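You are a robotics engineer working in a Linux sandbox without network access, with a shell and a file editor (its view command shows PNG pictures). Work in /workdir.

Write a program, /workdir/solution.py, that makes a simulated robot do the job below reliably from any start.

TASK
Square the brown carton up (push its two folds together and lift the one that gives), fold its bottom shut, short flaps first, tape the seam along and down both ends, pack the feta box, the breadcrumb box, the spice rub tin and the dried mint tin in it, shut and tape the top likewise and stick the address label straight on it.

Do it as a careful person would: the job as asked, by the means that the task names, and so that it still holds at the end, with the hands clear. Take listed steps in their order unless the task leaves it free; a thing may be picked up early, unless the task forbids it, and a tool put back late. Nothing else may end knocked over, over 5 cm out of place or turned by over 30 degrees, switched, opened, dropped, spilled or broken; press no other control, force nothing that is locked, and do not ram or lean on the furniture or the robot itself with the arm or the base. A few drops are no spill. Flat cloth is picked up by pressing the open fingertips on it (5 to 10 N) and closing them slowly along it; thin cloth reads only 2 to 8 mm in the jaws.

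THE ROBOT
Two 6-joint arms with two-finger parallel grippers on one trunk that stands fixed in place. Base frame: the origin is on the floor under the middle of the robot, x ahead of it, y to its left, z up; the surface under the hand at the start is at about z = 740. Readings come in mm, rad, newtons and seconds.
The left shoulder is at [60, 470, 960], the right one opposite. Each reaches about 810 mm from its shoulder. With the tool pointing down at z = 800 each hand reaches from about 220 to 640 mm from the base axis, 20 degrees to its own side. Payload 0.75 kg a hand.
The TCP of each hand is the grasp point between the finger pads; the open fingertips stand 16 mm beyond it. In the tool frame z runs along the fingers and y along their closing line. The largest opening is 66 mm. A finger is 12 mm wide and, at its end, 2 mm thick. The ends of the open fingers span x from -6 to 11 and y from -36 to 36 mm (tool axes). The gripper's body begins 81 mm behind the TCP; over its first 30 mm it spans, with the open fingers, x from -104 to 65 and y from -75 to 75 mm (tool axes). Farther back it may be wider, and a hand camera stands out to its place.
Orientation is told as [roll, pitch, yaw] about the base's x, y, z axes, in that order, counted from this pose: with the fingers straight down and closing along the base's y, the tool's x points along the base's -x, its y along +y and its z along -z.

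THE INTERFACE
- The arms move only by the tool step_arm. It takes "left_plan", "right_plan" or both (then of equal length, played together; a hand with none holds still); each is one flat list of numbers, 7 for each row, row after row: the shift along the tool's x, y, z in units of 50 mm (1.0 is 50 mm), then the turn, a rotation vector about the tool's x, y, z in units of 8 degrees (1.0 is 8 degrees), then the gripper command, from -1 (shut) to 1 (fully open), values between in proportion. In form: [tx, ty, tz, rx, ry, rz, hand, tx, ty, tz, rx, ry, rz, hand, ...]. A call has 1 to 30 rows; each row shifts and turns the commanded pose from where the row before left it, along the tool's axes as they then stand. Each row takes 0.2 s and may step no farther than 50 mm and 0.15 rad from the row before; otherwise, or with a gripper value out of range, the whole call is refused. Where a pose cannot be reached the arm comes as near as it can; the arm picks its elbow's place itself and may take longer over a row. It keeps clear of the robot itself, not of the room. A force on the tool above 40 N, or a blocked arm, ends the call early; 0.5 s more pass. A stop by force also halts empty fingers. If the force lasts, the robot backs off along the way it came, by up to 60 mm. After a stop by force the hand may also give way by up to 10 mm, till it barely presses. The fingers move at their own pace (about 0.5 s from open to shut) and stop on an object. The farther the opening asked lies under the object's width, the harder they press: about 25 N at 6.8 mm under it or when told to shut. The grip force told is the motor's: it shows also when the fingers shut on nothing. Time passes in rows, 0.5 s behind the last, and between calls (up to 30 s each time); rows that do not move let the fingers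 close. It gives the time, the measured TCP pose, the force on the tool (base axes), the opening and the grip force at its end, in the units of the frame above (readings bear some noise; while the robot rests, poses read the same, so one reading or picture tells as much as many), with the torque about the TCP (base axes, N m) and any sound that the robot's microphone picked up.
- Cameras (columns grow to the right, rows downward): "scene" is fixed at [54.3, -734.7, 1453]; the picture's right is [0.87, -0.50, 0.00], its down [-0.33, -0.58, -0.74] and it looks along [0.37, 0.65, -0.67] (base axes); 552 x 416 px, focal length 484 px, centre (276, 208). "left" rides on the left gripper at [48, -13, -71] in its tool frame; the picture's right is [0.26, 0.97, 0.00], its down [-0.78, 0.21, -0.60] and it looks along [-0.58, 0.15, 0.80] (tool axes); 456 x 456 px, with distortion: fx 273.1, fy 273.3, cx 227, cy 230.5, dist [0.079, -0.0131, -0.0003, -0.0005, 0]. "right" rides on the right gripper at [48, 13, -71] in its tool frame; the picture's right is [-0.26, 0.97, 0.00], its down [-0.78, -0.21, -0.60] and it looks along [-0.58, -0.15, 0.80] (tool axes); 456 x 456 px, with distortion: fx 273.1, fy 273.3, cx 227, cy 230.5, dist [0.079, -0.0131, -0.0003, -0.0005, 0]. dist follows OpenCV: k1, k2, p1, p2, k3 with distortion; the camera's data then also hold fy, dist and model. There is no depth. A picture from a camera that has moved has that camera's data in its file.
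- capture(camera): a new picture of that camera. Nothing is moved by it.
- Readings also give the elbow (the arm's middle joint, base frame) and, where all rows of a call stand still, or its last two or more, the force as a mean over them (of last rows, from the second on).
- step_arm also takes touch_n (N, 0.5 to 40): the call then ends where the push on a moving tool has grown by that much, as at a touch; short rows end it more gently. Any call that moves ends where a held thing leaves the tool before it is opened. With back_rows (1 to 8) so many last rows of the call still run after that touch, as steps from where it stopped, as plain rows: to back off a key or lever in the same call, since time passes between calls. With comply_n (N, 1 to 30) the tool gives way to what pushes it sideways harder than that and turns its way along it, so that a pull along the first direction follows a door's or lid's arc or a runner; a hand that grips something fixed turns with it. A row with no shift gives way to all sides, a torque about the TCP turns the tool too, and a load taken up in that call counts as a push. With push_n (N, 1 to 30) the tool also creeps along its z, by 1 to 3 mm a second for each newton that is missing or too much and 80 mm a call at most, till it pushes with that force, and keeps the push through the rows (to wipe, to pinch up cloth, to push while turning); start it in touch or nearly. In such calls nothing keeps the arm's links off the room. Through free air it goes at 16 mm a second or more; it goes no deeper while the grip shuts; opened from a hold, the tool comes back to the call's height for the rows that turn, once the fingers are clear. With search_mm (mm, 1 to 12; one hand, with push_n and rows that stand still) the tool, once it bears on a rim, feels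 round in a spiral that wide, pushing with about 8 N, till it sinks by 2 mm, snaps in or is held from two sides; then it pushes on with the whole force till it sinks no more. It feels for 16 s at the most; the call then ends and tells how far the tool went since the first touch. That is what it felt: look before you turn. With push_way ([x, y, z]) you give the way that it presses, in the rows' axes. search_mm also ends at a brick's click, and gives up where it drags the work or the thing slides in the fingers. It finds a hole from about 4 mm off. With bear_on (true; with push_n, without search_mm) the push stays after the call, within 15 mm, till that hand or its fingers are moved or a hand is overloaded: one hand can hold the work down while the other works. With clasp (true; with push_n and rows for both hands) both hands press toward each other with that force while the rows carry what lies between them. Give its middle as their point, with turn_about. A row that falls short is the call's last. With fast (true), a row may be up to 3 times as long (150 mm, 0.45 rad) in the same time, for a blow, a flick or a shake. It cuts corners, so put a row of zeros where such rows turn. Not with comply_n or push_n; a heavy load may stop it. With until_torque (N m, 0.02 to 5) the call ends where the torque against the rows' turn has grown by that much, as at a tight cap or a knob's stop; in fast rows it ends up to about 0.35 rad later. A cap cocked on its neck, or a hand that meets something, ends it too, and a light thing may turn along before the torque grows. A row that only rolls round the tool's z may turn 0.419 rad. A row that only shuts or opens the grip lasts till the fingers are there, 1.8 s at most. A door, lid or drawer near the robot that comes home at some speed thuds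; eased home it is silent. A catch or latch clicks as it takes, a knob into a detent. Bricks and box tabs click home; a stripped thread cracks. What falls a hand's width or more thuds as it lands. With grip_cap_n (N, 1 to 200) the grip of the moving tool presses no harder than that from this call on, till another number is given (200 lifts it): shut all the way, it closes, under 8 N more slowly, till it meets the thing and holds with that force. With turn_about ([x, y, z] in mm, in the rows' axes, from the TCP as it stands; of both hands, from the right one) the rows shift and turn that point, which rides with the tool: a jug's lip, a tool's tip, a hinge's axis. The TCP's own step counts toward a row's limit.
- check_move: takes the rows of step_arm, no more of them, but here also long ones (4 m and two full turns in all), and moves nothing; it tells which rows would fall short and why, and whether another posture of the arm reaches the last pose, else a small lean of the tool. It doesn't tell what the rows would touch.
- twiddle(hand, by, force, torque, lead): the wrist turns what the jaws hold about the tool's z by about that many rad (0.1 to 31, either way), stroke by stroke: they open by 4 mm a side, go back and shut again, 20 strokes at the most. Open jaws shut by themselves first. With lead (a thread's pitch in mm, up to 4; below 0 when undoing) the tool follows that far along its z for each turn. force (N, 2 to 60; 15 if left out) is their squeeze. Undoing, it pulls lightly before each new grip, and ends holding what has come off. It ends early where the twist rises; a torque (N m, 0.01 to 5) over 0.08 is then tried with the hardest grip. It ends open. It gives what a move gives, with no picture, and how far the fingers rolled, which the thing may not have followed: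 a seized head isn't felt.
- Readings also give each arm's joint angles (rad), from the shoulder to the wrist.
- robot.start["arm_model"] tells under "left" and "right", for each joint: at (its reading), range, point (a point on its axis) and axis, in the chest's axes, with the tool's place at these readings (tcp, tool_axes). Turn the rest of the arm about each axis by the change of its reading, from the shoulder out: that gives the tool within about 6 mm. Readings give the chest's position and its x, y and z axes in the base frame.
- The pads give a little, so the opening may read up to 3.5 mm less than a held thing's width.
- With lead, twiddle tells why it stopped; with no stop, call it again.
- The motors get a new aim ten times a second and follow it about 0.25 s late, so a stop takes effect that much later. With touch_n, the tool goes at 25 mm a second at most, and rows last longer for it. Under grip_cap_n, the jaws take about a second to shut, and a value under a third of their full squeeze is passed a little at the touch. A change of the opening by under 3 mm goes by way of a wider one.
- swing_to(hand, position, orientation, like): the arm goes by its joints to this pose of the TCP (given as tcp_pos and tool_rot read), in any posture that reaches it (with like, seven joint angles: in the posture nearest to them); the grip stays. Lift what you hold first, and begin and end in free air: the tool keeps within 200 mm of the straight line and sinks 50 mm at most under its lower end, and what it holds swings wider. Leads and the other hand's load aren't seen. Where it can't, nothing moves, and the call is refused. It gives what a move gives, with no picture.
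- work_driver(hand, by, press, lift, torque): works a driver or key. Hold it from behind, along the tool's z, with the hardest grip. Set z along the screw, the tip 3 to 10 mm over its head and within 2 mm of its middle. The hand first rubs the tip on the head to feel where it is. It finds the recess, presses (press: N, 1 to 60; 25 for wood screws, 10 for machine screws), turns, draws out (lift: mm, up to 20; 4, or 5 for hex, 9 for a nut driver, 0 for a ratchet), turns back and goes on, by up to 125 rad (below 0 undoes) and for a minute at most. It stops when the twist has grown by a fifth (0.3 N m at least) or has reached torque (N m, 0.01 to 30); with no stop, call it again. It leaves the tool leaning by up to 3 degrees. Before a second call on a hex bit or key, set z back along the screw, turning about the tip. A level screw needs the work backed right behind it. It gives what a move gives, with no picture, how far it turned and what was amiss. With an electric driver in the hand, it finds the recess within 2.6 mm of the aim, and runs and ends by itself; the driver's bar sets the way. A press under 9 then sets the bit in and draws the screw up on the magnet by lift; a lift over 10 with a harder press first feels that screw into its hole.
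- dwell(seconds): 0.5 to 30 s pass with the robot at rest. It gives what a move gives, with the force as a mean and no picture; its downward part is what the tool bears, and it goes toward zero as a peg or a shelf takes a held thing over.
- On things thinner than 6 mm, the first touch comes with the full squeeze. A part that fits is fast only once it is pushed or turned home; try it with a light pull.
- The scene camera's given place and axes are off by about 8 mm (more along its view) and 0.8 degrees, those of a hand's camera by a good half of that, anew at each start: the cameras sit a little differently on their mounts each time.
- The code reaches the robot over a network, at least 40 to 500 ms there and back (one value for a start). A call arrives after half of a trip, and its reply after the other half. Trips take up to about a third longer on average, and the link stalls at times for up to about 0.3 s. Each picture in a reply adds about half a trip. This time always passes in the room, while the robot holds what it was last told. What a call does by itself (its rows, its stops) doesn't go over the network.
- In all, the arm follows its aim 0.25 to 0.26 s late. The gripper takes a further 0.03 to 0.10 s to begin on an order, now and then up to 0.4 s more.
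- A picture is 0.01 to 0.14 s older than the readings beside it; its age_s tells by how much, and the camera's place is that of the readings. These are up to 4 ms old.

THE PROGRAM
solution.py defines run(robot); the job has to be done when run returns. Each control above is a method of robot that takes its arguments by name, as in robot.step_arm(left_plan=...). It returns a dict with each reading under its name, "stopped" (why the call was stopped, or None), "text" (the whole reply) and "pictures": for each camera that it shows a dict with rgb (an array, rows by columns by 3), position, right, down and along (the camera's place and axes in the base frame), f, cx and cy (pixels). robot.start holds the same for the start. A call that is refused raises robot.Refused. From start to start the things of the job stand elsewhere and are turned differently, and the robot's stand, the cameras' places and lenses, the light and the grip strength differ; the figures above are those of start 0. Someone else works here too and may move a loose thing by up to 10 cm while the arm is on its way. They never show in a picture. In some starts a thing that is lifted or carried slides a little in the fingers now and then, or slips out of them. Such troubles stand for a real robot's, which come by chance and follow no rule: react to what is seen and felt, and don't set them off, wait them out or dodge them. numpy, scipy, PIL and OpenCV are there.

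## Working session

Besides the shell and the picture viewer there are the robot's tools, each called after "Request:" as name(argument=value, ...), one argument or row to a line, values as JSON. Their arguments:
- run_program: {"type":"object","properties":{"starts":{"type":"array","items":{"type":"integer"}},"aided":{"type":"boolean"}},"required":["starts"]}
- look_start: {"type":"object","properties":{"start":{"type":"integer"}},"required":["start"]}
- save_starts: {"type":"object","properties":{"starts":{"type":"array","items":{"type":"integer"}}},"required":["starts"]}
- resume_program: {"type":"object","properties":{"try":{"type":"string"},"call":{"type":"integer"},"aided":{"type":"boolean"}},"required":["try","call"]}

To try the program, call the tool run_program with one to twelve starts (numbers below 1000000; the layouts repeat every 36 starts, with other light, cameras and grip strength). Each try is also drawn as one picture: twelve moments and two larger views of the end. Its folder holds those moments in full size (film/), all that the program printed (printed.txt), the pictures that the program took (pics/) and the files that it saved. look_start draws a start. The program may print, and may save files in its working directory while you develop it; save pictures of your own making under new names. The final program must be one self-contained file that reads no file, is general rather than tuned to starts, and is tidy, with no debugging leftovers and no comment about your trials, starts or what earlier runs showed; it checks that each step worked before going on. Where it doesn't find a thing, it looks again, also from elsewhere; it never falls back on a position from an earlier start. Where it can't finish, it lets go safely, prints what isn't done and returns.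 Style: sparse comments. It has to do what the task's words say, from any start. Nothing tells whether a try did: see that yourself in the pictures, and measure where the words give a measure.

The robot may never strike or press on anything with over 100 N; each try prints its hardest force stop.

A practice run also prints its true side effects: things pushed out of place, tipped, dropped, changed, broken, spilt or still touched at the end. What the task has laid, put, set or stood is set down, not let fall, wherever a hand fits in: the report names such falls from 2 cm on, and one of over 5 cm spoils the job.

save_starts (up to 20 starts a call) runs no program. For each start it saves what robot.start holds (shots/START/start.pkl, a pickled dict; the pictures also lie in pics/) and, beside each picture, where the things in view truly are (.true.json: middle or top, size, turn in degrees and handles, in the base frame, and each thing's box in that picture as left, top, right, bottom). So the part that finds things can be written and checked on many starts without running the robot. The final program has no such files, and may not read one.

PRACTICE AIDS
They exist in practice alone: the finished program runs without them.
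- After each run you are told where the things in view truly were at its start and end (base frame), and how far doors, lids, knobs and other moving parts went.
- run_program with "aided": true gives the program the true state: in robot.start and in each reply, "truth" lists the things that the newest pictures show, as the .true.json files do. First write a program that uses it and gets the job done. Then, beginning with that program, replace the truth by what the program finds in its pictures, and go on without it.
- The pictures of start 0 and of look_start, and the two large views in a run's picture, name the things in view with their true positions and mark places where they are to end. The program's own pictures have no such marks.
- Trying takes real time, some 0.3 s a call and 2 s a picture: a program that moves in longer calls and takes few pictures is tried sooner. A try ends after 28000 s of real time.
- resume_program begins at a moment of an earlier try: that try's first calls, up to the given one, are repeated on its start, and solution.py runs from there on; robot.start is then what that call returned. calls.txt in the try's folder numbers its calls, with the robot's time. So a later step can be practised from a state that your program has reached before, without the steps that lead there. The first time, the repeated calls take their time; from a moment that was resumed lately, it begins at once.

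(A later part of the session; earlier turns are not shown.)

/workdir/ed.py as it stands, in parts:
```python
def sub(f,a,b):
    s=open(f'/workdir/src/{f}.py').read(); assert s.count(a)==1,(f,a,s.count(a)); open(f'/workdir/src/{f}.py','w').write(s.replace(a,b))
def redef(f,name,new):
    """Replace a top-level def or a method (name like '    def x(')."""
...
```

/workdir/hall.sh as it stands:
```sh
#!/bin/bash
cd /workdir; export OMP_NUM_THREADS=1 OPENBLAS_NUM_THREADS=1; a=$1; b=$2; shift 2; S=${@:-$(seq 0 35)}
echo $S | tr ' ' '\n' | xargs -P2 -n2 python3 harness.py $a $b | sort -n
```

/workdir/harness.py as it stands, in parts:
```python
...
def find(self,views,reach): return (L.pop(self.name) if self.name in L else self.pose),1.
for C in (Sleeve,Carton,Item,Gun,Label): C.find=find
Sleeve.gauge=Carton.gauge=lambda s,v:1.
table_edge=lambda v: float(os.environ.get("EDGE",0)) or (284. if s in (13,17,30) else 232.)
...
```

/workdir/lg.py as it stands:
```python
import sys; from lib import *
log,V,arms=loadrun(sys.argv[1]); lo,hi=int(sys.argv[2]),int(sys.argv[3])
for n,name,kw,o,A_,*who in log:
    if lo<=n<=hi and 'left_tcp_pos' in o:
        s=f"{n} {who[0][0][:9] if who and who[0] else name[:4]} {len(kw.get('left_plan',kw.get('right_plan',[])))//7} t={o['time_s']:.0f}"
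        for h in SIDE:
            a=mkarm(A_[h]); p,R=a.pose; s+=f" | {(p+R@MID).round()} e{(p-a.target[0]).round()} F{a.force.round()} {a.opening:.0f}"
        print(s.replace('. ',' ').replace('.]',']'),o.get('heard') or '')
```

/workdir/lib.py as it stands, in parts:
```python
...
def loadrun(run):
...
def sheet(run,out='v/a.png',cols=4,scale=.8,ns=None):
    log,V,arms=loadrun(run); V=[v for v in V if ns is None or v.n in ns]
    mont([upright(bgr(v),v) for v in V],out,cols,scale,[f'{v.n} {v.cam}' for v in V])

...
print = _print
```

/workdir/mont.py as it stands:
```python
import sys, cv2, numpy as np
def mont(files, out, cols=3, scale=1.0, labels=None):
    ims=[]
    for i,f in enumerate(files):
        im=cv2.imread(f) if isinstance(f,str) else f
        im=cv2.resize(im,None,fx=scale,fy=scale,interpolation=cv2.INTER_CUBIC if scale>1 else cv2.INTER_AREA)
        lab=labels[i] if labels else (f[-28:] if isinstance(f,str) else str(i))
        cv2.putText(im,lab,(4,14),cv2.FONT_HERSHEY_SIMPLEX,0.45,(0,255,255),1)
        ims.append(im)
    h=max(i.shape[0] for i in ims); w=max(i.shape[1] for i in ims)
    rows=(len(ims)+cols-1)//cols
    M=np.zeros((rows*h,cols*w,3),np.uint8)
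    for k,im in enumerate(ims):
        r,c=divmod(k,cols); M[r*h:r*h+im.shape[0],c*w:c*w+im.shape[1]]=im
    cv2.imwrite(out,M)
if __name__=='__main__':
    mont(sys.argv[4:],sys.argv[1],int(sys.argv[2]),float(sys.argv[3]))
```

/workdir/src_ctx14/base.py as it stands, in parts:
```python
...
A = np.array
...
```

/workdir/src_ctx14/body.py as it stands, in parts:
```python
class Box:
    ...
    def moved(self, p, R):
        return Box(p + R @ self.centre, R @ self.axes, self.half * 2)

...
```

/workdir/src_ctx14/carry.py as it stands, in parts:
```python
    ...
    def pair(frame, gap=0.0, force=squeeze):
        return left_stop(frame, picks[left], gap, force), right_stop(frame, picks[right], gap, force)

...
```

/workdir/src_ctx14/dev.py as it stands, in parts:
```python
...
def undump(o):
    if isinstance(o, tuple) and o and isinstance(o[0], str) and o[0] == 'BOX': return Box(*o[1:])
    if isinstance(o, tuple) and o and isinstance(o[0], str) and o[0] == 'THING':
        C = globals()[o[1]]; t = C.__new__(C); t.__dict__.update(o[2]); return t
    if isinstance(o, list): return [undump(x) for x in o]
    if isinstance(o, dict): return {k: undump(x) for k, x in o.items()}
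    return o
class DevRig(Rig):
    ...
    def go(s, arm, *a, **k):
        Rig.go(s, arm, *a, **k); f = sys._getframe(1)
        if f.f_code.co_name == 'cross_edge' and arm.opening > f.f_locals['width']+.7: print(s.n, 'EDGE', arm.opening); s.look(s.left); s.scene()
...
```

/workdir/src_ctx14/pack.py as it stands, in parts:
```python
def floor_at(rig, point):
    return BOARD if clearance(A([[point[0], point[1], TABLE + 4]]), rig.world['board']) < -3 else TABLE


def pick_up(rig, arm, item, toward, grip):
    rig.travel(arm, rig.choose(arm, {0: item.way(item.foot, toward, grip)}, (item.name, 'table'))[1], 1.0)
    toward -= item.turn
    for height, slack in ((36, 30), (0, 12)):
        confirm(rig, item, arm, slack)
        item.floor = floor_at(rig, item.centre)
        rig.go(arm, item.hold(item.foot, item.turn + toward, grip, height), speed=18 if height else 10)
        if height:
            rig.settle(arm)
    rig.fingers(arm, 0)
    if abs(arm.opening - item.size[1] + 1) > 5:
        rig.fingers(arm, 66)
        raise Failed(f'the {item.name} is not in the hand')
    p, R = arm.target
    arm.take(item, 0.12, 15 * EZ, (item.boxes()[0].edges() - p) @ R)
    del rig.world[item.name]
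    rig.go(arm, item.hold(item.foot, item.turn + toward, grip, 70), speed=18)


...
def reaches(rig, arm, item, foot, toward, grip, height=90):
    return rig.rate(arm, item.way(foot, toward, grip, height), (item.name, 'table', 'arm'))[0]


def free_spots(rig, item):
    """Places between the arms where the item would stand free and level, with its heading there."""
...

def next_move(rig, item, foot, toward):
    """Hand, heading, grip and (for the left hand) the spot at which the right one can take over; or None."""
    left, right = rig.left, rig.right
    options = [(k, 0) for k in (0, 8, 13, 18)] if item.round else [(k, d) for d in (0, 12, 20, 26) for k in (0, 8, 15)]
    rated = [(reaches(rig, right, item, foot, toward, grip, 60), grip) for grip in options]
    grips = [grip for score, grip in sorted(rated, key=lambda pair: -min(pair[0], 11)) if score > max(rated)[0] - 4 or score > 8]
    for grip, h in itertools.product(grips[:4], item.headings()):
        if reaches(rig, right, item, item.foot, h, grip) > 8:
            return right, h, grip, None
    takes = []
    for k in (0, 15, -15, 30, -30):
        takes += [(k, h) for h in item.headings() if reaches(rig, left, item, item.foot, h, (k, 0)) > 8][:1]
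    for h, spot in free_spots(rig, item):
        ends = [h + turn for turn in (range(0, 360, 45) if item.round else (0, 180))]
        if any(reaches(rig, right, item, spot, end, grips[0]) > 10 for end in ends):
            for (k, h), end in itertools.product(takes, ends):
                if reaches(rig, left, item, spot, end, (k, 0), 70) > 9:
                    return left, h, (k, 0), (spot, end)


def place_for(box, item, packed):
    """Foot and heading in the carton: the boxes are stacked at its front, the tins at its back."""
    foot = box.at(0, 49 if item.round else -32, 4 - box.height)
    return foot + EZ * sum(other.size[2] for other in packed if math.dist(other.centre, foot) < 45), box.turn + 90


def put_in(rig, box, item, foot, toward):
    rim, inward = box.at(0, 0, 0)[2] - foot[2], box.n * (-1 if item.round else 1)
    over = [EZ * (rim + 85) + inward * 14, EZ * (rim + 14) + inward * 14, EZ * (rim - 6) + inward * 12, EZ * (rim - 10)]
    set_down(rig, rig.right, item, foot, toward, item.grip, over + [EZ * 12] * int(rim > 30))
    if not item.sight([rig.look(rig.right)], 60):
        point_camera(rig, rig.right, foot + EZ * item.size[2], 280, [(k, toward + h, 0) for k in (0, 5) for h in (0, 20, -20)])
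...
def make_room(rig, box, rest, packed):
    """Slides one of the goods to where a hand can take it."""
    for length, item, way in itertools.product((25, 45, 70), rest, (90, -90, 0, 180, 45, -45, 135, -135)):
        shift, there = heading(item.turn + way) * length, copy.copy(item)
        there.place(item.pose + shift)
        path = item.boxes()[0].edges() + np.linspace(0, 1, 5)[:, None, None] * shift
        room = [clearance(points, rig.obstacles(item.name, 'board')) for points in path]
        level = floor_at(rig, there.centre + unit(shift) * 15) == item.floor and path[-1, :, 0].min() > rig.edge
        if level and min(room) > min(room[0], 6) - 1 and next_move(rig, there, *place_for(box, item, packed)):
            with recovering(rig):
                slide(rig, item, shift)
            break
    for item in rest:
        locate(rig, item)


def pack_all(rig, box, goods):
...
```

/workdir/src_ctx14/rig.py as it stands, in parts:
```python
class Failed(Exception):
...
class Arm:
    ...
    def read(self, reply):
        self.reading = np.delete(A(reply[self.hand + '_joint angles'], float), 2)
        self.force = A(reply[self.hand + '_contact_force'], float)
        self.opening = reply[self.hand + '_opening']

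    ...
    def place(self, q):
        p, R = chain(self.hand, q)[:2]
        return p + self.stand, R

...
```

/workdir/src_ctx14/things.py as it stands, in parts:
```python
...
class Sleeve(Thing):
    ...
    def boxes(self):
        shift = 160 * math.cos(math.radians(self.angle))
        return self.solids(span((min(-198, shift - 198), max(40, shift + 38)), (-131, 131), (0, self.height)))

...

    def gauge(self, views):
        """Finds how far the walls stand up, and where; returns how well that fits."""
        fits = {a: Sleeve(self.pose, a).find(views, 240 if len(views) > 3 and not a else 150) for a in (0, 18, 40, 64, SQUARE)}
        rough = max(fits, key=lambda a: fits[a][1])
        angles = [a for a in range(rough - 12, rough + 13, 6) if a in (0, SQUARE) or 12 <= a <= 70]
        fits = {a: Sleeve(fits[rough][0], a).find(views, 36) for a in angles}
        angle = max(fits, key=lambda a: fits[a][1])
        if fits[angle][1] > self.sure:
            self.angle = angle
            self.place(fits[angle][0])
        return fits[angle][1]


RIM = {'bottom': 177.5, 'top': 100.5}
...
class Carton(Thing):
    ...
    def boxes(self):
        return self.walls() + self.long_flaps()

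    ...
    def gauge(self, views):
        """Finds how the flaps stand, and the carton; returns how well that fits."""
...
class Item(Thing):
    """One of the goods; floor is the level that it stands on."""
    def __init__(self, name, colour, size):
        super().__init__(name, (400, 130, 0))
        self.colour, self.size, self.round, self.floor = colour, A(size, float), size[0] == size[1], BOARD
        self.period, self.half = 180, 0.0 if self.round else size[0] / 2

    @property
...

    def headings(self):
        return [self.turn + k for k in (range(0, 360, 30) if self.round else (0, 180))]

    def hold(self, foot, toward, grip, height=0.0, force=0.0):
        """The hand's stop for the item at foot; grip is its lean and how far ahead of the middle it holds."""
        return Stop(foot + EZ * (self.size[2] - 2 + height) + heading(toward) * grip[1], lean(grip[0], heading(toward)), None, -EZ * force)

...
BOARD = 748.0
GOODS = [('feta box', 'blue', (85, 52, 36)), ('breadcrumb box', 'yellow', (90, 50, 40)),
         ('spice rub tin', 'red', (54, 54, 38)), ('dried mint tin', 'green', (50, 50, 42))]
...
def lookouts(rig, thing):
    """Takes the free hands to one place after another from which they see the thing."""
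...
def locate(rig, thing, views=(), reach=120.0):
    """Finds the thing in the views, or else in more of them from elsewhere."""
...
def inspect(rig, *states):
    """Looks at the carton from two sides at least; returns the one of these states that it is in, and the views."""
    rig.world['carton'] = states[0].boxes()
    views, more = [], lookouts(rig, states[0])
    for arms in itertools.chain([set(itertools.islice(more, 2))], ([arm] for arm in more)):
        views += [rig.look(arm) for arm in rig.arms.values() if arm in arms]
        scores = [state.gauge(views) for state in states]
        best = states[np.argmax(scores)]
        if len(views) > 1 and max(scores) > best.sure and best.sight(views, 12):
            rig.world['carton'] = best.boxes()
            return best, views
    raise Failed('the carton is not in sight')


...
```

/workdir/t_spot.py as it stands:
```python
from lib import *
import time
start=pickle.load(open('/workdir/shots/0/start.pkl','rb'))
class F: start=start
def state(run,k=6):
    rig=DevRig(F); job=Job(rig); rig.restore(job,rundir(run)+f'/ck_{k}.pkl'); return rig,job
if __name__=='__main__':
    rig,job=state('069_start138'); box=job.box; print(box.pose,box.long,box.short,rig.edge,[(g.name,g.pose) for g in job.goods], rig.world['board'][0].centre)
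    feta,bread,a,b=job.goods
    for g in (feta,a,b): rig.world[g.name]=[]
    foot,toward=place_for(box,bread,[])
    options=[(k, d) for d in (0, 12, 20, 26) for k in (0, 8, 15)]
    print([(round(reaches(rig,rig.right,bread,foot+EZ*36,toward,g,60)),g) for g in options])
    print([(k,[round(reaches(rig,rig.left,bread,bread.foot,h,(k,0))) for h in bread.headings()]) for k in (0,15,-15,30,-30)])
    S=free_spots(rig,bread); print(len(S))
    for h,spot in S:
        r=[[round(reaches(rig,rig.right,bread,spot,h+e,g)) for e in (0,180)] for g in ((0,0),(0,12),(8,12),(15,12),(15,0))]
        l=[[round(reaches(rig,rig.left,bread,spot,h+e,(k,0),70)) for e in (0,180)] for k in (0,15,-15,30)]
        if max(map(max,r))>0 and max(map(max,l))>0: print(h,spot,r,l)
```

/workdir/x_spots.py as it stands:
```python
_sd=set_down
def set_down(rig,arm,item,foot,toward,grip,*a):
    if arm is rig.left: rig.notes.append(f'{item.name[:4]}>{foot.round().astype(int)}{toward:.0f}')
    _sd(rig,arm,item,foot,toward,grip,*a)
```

```bash
cd /workdir; cat ed.py; python3 - <<'EOF'
from ed import *
sub('things','''        self.period, self.half = 180, 0.0 if self.round else size[0] / 2
''','''        self.period, self.half, self.grasp = 180, 0.0 if self.round else size[0] / 2, size[2] - 2
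''')
sub('things','''    def headings(self):''','''    def gauge(self, views):
        """Finds the item, which may have come to lie on another one; returns how well that fits."""
        fits = []
        for rise in (0, 20, 39):
            self.floor = BOARD + rise
            pose, score = self.find(views, 200)
            fits.append((score - rise / 600, self.floor, *pose))
        score, self.floor, *pose = max(fits)
        if score > self.sure:
            self.place(pose)
        return score

    def headings(self):''')
sub('things','EZ * (self.size[2] - 2 + height)','EZ * (self.grasp + height)')
sub('things','''    """Looks at the carton from two sides at least; returns the one of these states that it is in, and the views."""
    rig.world['carton'] = states[0].boxes()
    views, more = [], lookouts(rig, states[0])''','''    """Looks at a thing from two sides at least; returns the one of these states that it is in, and the views."""
    name, views, more = states[0].name, [], lookouts(rig, states[0])
    rig.world[name] = states[0].boxes()''')
sub('things','''            rig.world['carton'] = best.boxes()
            return best, views
    raise Failed('the carton is not in sight')''','''            rig.world[name] = best.boxes()
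            return best, views
    raise Failed(f'the {name} is not in sight')''')
sub('pack','''        item.floor = floor_at(rig, item.centre)
        rig.go(arm, item.hold''','''        item.floor = floor_at(rig, item.centre) if item.floor <= BOARD else item.floor
        rig.go(arm, item.hold''')
sub('pack','''    if abs(arm.opening - item.size[1] + 1) > 5:
''','''    if not item.round and abs(arm.opening - item.size[2] + 1) < 4:
        item.size = item.size[[0, 2, 1]]
    if abs(arm.opening - item.size[1] + 1) > 5:
''')
sub('pack','''            item.floor = floor_at(rig, item.centre)
            locate(rig, item, reach=200)
''','''            inspect(rig, item)
''')
sub('pack','''    for item in rest:
        locate(rig, item)
''','''    for item in rest:
        with contextlib.suppress(Failed):
            inspect(rig, item)
''')
redef('pack','next_move','''def next_move(rig, item, foot, toward):
    """Hand, heading, grip and (for the left hand) the spot at which the right one can take over; or None."""
    left, right = rig.left, rig.right

    def best_hold(arm, foot, holds, height=90):
        best = -99.0, None
        for hold in holds:
            best = max(best, (reaches(rig, arm, item, foot, *hold, height), hold), key=lambda pair: pair[0])
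            if best[0] > 10:
                break
        return best

    options = [(k, 0) for k in (0, 8, 13, 18)] if item.round else [(k, d) for d in (0, 12, 20, 26) for k in (0, 8, 15)]
    rated = {grip: reaches(rig, right, item, foot, toward, grip, 60) for grip in options}
    grips = [grip for grip in sorted(options, key=lambda grip: -min(rated[grip], 11)) if rated[grip] > min(8, max(rated.values()) - 4)]
    score, hold = best_hold(right, item.foot, [(h, grip) for grip in grips for h in item.headings()])
    if score > 3.5:
        return right, *hold, None
    takes = [best_hold(left, item.foot, [(h, (k, 0)) for h in item.headings()]) for k in (0, 15, -15, 30, -30)]
    best = 5.5, None
    for h, spot in free_spots(rig, item):
        ends = [h + turn for turn in (range(0, 360, 45) if item.round else (0, 180))]
        limit = min(10, best_hold(right, spot, [(end, grip) for grip in grips for end in ends])[0])
        for score, take in takes:
            if min(limit, score) > best[0]:
                there, (end, _) = best_hold(left, spot, [(end, take[1]) for end in ends], 70)
                best = max(best, (min(limit, score, there), (left, *take, (spot, end))), key=lambda pair: pair[0])
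        if best[0] >= 10:
            break
    return best[1]
''')
EOF
sed -i 's/^Sleeve.gauge=Carton.gauge=/Sleeve.gauge=Carton.gauge=Item.gauge=/' harness.py
cat > t_stack.py <<'EOF'
from lib import *
import time
log,V,arms=loadrun('069_start142')
for ns in ((270,),(359,361),(359,363),(361,363),(359,365),(361,363,365)):
    vs=[v for v in V if v.n in ns]
    for k,p in ((0,(310,60,7)),):
        it=Item(*GOODS[k]); it.place(p); sc=[]
        for r in (0,20,39): it.floor=BOARD+r; sc.append(round(it.find(vs,200)[1],2))
        t0=time.time(); s=it.gauge(vs); print([(v.n,v.cam) for v in vs],it.name,sc,it.floor,it.pose,round(time.time()-t0,1))
for ns in ((270,274),(270,275),(270,278)):
    vs=[v for v in V if v.n in ns]
    for k,p in ((2,(430,166,0)),(3,(440,70,0))):
        it=Item(*GOODS[k]); it.place(p); sc=[]
        for r in (0,20,39): it.floor=BOARD+r; sc.append(round(it.find(vs,200)[1],2))
        s=it.gauge(vs); print([(v.n,v.cam) for v in vs],it.name,sc,it.floor,it.pose)
print(V[-1].truth['feta box'])
EOF
python3 t_stack.py
```

```text
def sub(f,a,b):
    s=open(f'/workdir/src/{f}.py').read(); assert s.count(a)==1,(f,a,s.count(a)); open(f'/workdir/src/{f}.py','w').write(s.replace(a,b))
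def redef(f,name,new):
    """Replace a top-level def or a method (name like '    def x(')."""
    s=open(f'/workdir/src/{f}.py').read(); head=name if 'def ' in name else f'def {name}('
    ind=len(head)-len(head.lstrip()); L=s.split('\n'); I=[i for i,l in enumerate(L) if l.startswith(head)]; assert len(I)==1,(f,name,I); i=I[0]; j=i+1
    while j<len(L) and (not L[j].strip() or len(L[j])-len(L[j].lstrip())>ind): j+=1
    while not L[j-1].strip(): j-=1
    if not new:
        while j<len(L) and not L[j].strip(): j+=1
    open(f'/workdir/src/{f}.py','w').write('\n'.join(L[:i]+(new.strip('\n').split('\n') if new else [])+L[j:]))
[(270, 'left')] feta box [np.float64(0.84), np.float64(0.88), np.float64(0.84)] 768.0 [327.13  62.44   3.62] 0.1
[(359, 'left'), (361, 'left')] feta box [np.float64(0.83), np.float64(0.9), np.float64(0.87)] 768.0 [325.61  62.13   4.38] 0.2
[(359, 'left'), (363, 'right')] feta box [np.float64(0.35), np.float64(0.53), np.float64(0.78)] 787.0 [321.5   72.75   4.38] 0.3
[(361, 'left'), (363, 'right')] feta box [np.float64(0.34), np.float64(0.53), np.float64(0.8)] 787.0 [322.    72.75   4.38] 0.3
[(359, 'left'), (365, 'left')] feta box [np.float64(0.68), np.float64(0.81), np.float64(0.88)] 787.0 [321.75  71.     2.5 ] 0.2
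[(361, 'left'), (363, 'right'), (365, 'left')] feta box [np.float64(0.4), np.float64(0.61), np.float64(0.83)] 787.0 [322.   72.    2.5] 0.4
[(270, 'left'), (274, 'left')] spice rub tin [np.float64(0.9), np.float64(0.77), np.float64(0.64)] 748.0 [431.25 165.5    0.  ]
[(270, 'left'), (274, 'left')] dried mint tin [np.float64(0.88), np.float64(0.79), np.float64(0.71)] 748.0 [440.74  69.94   0.  ]
[(270, 'left'), (275, 'right')] spice rub tin [np.float64(0.9), np.float64(0.77), np.float64(0.64)] 748.0 [431.25 165.5    0.  ]
[(270, 'left'), (275, 'right')] dried mint tin [np.float64(0.88), np.float64(0.79), np.float64(0.71)] 748.0 [440.74  69.94   0.  ]
[(270, 'left'), (278, 'left')] spice rub tin [np.float64(0.91), np.float64(0.72), np.float64(0.54)] 748.0 [429.25 166.25   0.  ]
[(270, 'left'), (278, 'left')] dried mint tin [np.float64(0.86), np.float64(0.69), np.float64(0.48)] 748.0 [440.25  70.5    0.  ]
{'name': 'feta box', 'centre': [321.0, 74.0, 806.0], 'size': [85.0, 52.0, 36.0], 'yaw': 4.0, 'tilt': 0, 'foot_top_z': [788.0, 824.0]}
```

```bash
cd /workdir; cat > x_noise.py <<'EOF'
exec(open('/workdir/x_spots.py').read())
_pa=pack_all; dice=np.random.default_rng(int(sys.argv[3])+int(os.environ.get('SEED',0)))
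def pack_all(rig,box,goods):
    d=A([*dice.uniform(-8,8,2),0])
    for it in goods: it.place(it.pose+d); rig.world[it.name]=it.boxes()
    rig.world['board']=[b.moved(d,np.eye(3)) for b in rig.world['board']]
    box.place(box.pose+A([*dice.uniform(-8,12,2),dice.uniform(-3,3)])); rig.world['carton']=box.boxes(); rig.notes=[]; _pa(rig,box,goods)
EOF
python3 - <<'EOF'
from t_spot import *
rig,job=state('069_start138'); box=job.box
feta,bread,a,b=job.goods; packed=[]
for g in job.goods:
    t0=time.time(); m=next_move(rig,g,*place_for(box,g,packed)); print(g.name,m and (m[0].hand,*m[1:]),round(time.time()-t0,1))
    if m: packed.append(g); rig.world[g.name]=[]; g.place([*place_for(box,g,[])[0][:2],0])
EOF
time EDGE=286 X=x_noise.py ./hall.sh 6 7 | cut -c1-230
```

```text
0 ok t=687 p=47 cpu=9 feta>[341  30 748]90 spic>[341  30 748]60 set_down:r=4 set_down:r=4
1 ok t=712 p=49 cpu=6 feta>[316  15 740]90 brea>[316  15 740]90 spic>[341  15 740]60 set_down:r=-1 drie>[341  15 740]60
2 ok t=682 p=47 cpu=9 spic>[341  15 748]60 set_down:r=2 drie>[341  15 748]60
3 ok t=702 p=49 cpu=8 feta>[316  15 740]90 brea>[316  15 740]90 spic>[341  15 740]60 set_down:r=-1 set_down:r=2
4 ok t=730 p=51 cpu=8 feta>[316  15 740]90 brea>[316  15 740]90 spic>[341  15 740]60 set_down:r=2 drie>[341  15 740]60
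5 ok t=727 p=49 cpu=6 feta>[316  15 740]90 brea>[316  15 740]90 spic>[341  15 740]105 set_down:r=2 drie>[341  15 740]105
6 ok t=717 p=49 cpu=6 feta>[316  15 740]90 brea>[316  15 740]90 spic>[341  15 740]60 set_down:r=-1 drie>[341  15 740]60 set_down:r=2
7 ok t=715 p=49 cpu=6 feta>[316  15 740]90 brea>[316  15 740]90 spic>[341  15 740]60 set_down:r=-1 drie>[341  15 740]60
8 ok t=705 p=49 cpu=9 feta>[316   0 740]90 brea>[316   0 740]90 spic>[341  15 740]105 set_down:r=2 set_down:r=2
9 ok t=688 p=47 cpu=10 feta>[341  15 748]90 spic>[341  15 748]60 set_down:r=4 set_down:r=4
10 ok t=710 p=49 cpu=9 feta>[316 -15 740]90 brea>[316 -15 740]90 set_down:r=-1 drie>[341 -15 740]105
11 ok t=800 p=61 cpu=26 feta>[316  15 748]90 spic>[341  15 748]60 set_down:r=4 drie>[341  15 748]240
12 ok t=733 p=51 cpu=9 feta>[316  15 740]90 brea>[316  15 740]90 spic>[341  15 740]60 set_down:r=2 drie>[341  15 740]60
13 ok t=721 p=49 cpu=6 feta>[316  15 740]90 brea>[316  15 740]90 spic>[316  15 740]60 set_down:r=-1 drie>[341  15 740]105
14 ok t=722 p=49 cpu=9 feta>[316 -15 740]0 brea>[316 -15 740]0 set_down:r=-1 drie>[341 -15 740]150 set_down:r=2
15 ok t=730 p=51 cpu=12 feta>[316  15 748]90 spic>[341  15 748]60 set_down:r=4 drie>[341  15 748]240
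16 ok t=701 p=49 cpu=17 spic>[341  15 748]60 set_down:r=-1 drie>[341  15 748]60
17 ok t=735 p=51 cpu=8 feta>[316  15 740]90 brea>[316  15 740]90 spic>[341  15 740]60 set_down:r=2 drie>[341  15 740]60
18 ok t=687 p=47 cpu=10 feta>[316 -30 740]180 brea>[316 -30 740]0 set_down:r=4 set_down:r=-1
19 ok t=734 p=49 cpu=7 feta>[341   0 740]0 brea>[341   0 740]0 spic>[316 -15 740]60 set_down:r=-1 drie>[341 -15 740]150 set_down:r=2
20 ok t=719 p=49 cpu=6 feta>[316  15 740]90 brea>[316  15 740]90 spic>[341  15 740]60 set_down:r=-1 drie>[341  15 740]60 set_down:r=2
21 ok t=726 p=49 cpu=7 feta>[316   0 740]90 brea>[316   0 740]90 spic>[341   0 740]105 set_down:r=-1 drie>[341  15 740]60
22 ok t=718 p=49 cpu=7 feta>[316  15 740]90 brea>[316  15 740]90 spic>[341  15 740]60 set_down:r=2 drie>[341  15 740]60 set_down:r=2
23 ok t=717 p=49 cpu=7 feta>[316   0 740]90 brea>[316   0 740]90 spic>[341  15 740]60 set_down:r=2 drie>[341  15 740]60
24 ok t=717 p=49 cpu=7 feta>[316 -15 740]90 brea>[316 -15 740]90 spic>[341   0 740]105 set_down:r=2 drie>[341   0 740]105
25 ok t=717 p=49 cpu=7 feta>[316  15 740]90 brea>[316  15 740]90 spic>[341  15 740]105 set_down:r=2 drie>[341  15 740]105
26 ok t=698 p=49 cpu=10 feta>[366  45 748]0 brea>[366  45 748]90 set_down:r=2 drie>[341  60 748]60
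27 ok t=718 p=49 cpu=6 feta>[316  15 740]90 brea>[316  15 740]90 spic>[341  15 740]60 set_down:r=-1 drie>[341  15 740]60
28 ok t=710 p=49 cpu=10 feta>[316 -30 740]90 brea>[316 -30 740]90 spic>[341 -15 740]105 set_down:r=-1 set_down:r=2
29 ok t=683 p=49 cpu=10 feta>[341  60 748]90 spic>[341  15 748]60 set_down:r=2 set_down:r=2
30 ok t=724 p=49 cpu=13 brea>[316 -30 740]135 set_down:r=-1 feta>[366  45 748]45 drie>[316 -30 740]150 set_down:r=4
31 ok t=716 p=49 cpu=7 feta>[316  15 740]90 brea>[316  15 740]90 spic>[341  15 740]60 set_down:r=-1 drie>[341  15 740]60 set_down:r=2
32 ok t=715 p=49 cpu=7 feta>[316  15 740]90 brea>[316  15 740]90 spic>[341  15 740]60 set_down:r=2 drie>[341  15 740]60
33 ok t=721 p=49 cpu=7 feta>[316  15 740]90 brea>[316  15 740]90 spic>[341  15 740]60 set_down:r=-1 drie>[341  15 740]60 set_down:r=2
34 ok t=718 p=49 cpu=11 feta>[316  45 748]90 spic>[341  45 748]60 set_down:r=4 drie>[341  45 748]60
35 ok t=712 p=49 cpu=12 feta>[316  15 748]270 brea>[316  15 748]90 drie>[341  15 748]60Traceback (most recent call last):
  File "<stdin>", line 5, in <module>
  File "/workdir/src/pack.py", line 75, in next_move
    rated = {grip: reaches(rig, right, item, foot, toward, grip, 60) for grip in options}
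                   ~~~~~~~^^^^^^^^^^^^^^^^^^^^^^^^^^^^^^^^^^^^^^^^^^
  File "/workdir/src/pack.py", line 46, in reaches
    return rig.rate(arm, item.way(foot, toward, grip, height), (item.name, 'table', 'arm'))[0]
                         ~~~~~~~~^^^^^^^^^^^^^^^^^^^^^^^^^^^^
  File "/workdir/src/things.py", line 163, in way
    return [self.hold(foot, toward, grip, z)._replace(grip=1.0) for z in (height, 0)]
            ~~~~~~~~~^^^^^^^^^^^^^^^^^^^^^^^
  File "/workdir/src/things.py", line 160, in hold
    return Stop(foot + EZ * (self.grasp + height) + heading(toward) * grip[1], lean(grip[0], heading(toward)), None, -EZ * force)
                             ^^^^^^^^^^
AttributeError: 'Item' object has no attribute 'grasp'

real	2m56.360s
user	5m26.969s
sys	0m0.975s
```

```bash
cd /workdir; python3 - <<'EOF'
from ed import *
sub('dev',"t.__dict__.update(o[2]); return t","t.__dict__.update(o[2]); C is Item and t.__dict__.setdefault('grasp', t.size[2]-2); return t")
from t_spot import *
rig,job=state('069_start138'); box=job.box
feta,bread,a,b=job.goods; packed=[]
for g in job.goods:
    t0=time.time(); m=next_move(rig,g,*place_for(box,g,packed)); print(g.name,m and (m[0].hand,*m[1:]),round(time.time()-t0,1))
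    if m: packed.append(g); rig.world[g.name]=[]; g.place([*place_for(box,g,[])[0][:2],0])
EOF
for s in 1 2 3 4; do SEED=$s EDGE=286 X=x_noise.py ./hall.sh 6 7 30 30 13 17| cut -c1-200; done
```

```text
feta box ('left', 6.375, (30, 0), (array([316., -30., 740.]), 0)) 0.2
breadcrumb box ('left', 6.75, (30, 0), (array([316., -30., 740.]), 0)) 0.3
spice rub tin ('right', 60.0, (18, 0), None) 0.0
dried mint tin ('left', 0.0, (0, 0), (array([316., -15., 740.]), 105)) 0.1
13 ok t=718 p=49 cpu=6 feta>[316   0 740]90 brea>[316   0 740]90 spic>[341  15 740]60 set_down:r=-1 drie>[341  15 740]60 set_down:r=2
17 ok t=734 p=51 cpu=8 feta>[316  15 740]90 brea>[316  15 740]90 spic>[341  15 740]60 set_down:r=2 drie>[341  15 740]60
30 ok t=715 p=49 cpu=10 feta>[366  45 748]45 brea>[366  45 748]45 drie>[366  45 748]60
30 ok t=734 p=49 cpu=11 feta>[316 -45 740]135 brea>[316 -30 740]135 set_down:r=-1 drie>[316 -30 740]150 set_down:r=2
13 ok t=718 p=49 cpu=7 feta>[316  15 740]90 brea>[316  15 740]90 spic>[341  15 740]60 set_down:r=2 drie>[341  15 740]60
17 ok t=736 p=51 cpu=9 feta>[316  15 740]90 brea>[316  15 740]90 spic>[341  15 740]60 set_down:r=-1 drie>[341  15 740]60 set_down:r=2
30 ok t=727 p=49 cpu=11 feta>[316 -30 740]0 brea>[316 -30 740]0 set_down:r=-1 drie>[316 -30 740]150 set_down:r=2
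30 ok t=739 p=49 cpu=10 feta>[316 -15 740]135 brea>[316 -15 740]135 set_down:r=-1 drie>[316 -15 740]150 set_down:r=2
13 ok t=718 p=49 cpu=7 feta>[316   0 740]90 brea>[316   0 740]90 spic>[341  15 740]60 set_down:r=-1 drie>[341  15 740]60 set_down:r=2
17 ok t=735 p=51 cpu=8 feta>[316  15 740]90 brea>[316  15 740]90 spic>[341  15 740]60 set_down:r=2 drie>[341  15 740]60
30 ok t=721 p=49 cpu=10 feta>[316 -30 740]0 brea>[316 -30 740]0 set_down:r=-1 drie>[316 -30 740]150 set_down:r=2
30 ok t=722 p=49 cpu=9 feta>[316 -30 740]0 brea>[316 -30 740]0 set_down:r=-1 drie>[316 -30 740]150 set_down:r=2
13 ok t=719 p=49 cpu=7 feta>[316   0 740]90 brea>[316   0 740]90 spic>[341  15 740]60 set_down:r=2 drie>[341  15 740]60
17 ok t=735 p=51 cpu=9 feta>[316   0 740]90 brea>[316   0 740]90 spic>[341  15 740]60 set_down:r=-1 drie>[341  15 740]60
30 ok t=738 p=49 cpu=10 feta>[316 -30 740]0 brea>[316 -15 740]135 set_down:r=-1 drie>[316 -15 740]150
30 ok t=740 p=49 cpu=11 feta>[316 -30 740]135 brea>[316 -30 740]0 set_down:r=-1 drie>[316 -30 740]150 set_down:r=2
```

```bash
cd /workdir; grep -n "SOUND\|Trouble\|EDGE\|D[0-9]@" runs/069_start129/notes.txt | sed -n 1,60p | cut -c1-140; python3 -c "
from lib import *
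log,V,arms=loadrun('069_start129'); print([(v.n,v.cam,v.who) for v in V if 470<v.n<640])"
```

```text
8:D0@33/54s
13:D1@82/180s
15:D2@100/219s
18:D3@143/325s
21:176 SOUND ['draw_tape'] snap
24:D4@200/461s
27:D5@235/537s
49:D6@397/778s
52:D7@449/891s
55:473 SOUND ['cross_edge'] snap, rip
56:475 SOUND ['tear_off'] snap
57:Trouble: the tape does not run along the seam
63:518 SOUND ['cross_edge'] snap, rip
64:520 SOUND ['tear_off'] snap
65:Trouble: the tape does not run along the seam
71:565 SOUND ['cross_edge'] snap, rip
72:567 SOUND ['tear_off'] snap
73:Trouble: the tape does not run along the seam
79:622 SOUND ['draw_tape'] snap
82:D8@645/1316s
87:D9@677/1400s
[(476, 'scene', ['scene']), (487, 'right', ['bring_gun']), (491, 'left', ['inspect']), (492, 'right', ['inspect']), (498, 'right', ['confirm']), (501, 'right', ['confirm']), (511, 'left', ['aim_gun']), (514, 'left', ['aim_gun']), (521, 'scene', ['scene']), (532, 'right', ['bring_gun']), (536, 'left', ['inspect']), (537, 'right', ['inspect']), (542, 'right', ['confirm']), (547, 'right', ['confirm']), (558, 'left', ['aim_gun']), (561, 'left', ['aim_gun']), (568, 'scene', ['scene']), (578, 'right', ['bring_gun']), (582, 'left', ['inspect']), (583, 'right', ['inspect']), (591, 'right', ['confirm']), (596, 'right', ['confirm']), (605, 'left', ['aim_gun']), (607, 'left', ['aim_gun']), (635, 'right', ['bring_gun']), (639, 'left', ['inspect'])]
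```

```bash
cd /workdir; python3 lg.py 069_start129 467 475 | cut -d'|' -f1,3; python3 lg.py 069_start129 608 624 | cut -d'|' -f1,3;  python3 -c "
from lib import *
log,V,arms=loadrun('069_start129'); ns=[v.n for v in V if v.n>638][:4]; print(ns)
sheet('069_start129',ns=[491,492,536,537,582,583]+ns[:4],cols=4,scale=1)"
```

```text
468 aim_gun 2 t=934 | [ 511 -342 1067] e[ 1 -1  1] F[-8 -2 -7] 22 
470 start_tap 8 t=936 | [ 510 -341  976] e[ 1 -2 -0] F[ 1 -0 -0] 22 
471 start_tap 7 t=938 | [ 491 -318  972] e[-5  3 -4] F[12 -2 -5] 23 rip
472 start_tap 6 t=940 | [ 494 -316 1012] e[-2  6  1] F[  4  -2 -10] 23 rip
473 cross_edg 17 t=944 | [ 468 -290 1032] e[-4  1 -2] F[7 1 9] 22 snap, rip
474 draw_tape 9 t=946 | [ 420 -233 1032] e[-4 -3 -2] F[7 2 8] 22 rip, rip
475 tear_off 20 t=951 | [ 400 -197 1150] e[ 3 -2 -1] F[-4 -5 -9] 22 snap
608 start_tap 8 t=1226 | [ 509 -338  977] e[-0 -1  1] F[ 0 -2  0] 22 
609 start_tap 7 t=1228 | [ 490 -316  973] e[-5  4 -3] F[12 -2 -4] 23 rip
610 start_tap 6 t=1230 | [ 491 -313 1013] e[-4  6  2] F[  5  -2 -10] 23 rip
611 cross_edg 17 t=1234 | [ 466 -288 1031] e[-5  2 -3] F[6 0 7] 22 rip, rip
612 draw_tape 9 t=1236 | [ 418 -231 1031] e[-4 -2 -3] F[6 2 5] 22 rip, rip
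613 pin_aside 7 t=1238 | [ 418 -231 1032] e[-4 -2 -2] F[6 3 6] 22 
614 pin_aside 15 t=1242 | [ 417 -231 1032] e[-5 -2 -2] F[5 2 5] 22 
615 pin_aside 1 t=1243 | [ 417 -231 1032] e[-5 -2 -2] F[5 2 5] 22 
616 pin_aside 4 t=1244 | [ 417 -231 1032] e[-5 -2 -2] F[5 2 4] 22 
617 draw_tape 18 t=1249 | [ 325 -110 1031] e[-1 -0 -2] F[-2 -7  1] 22 rip, rip, rip
618 draw_tape 4 t=1250 | [ 312  -97 1023] e[-4  1 -8] F[-3 -7 -6] 22 
619 draw_tape 30 t=1257 | [233   8 925] e[ 6 -5  3] F[-3 10 -4] 22 rip
620 draw_tape 2 t=1258 | [236   3 912] e[ 6 -7 -1] F[-6 17 -8] 23 rip
621 draw_tape 2 t=1259 | [238   0 909] e[ 5 -7 -1] F[-6 16 -6] 23 
622 draw_tape 18 t=1263 | [ 226   16 1043] e[ 1 -1  5] F[  1   2 -10] 23 snap
623 withdraw 8 t=1265 | [ 226   16 1044] e[ 1 -1  6] F[ 0  3 -8] 23 
624 tape_seam 6 t=1267 | [ 226   16 1046] e[ 1 -1  8] F[-0  4 -7] 23 
[639, 640, 642, 644]
```

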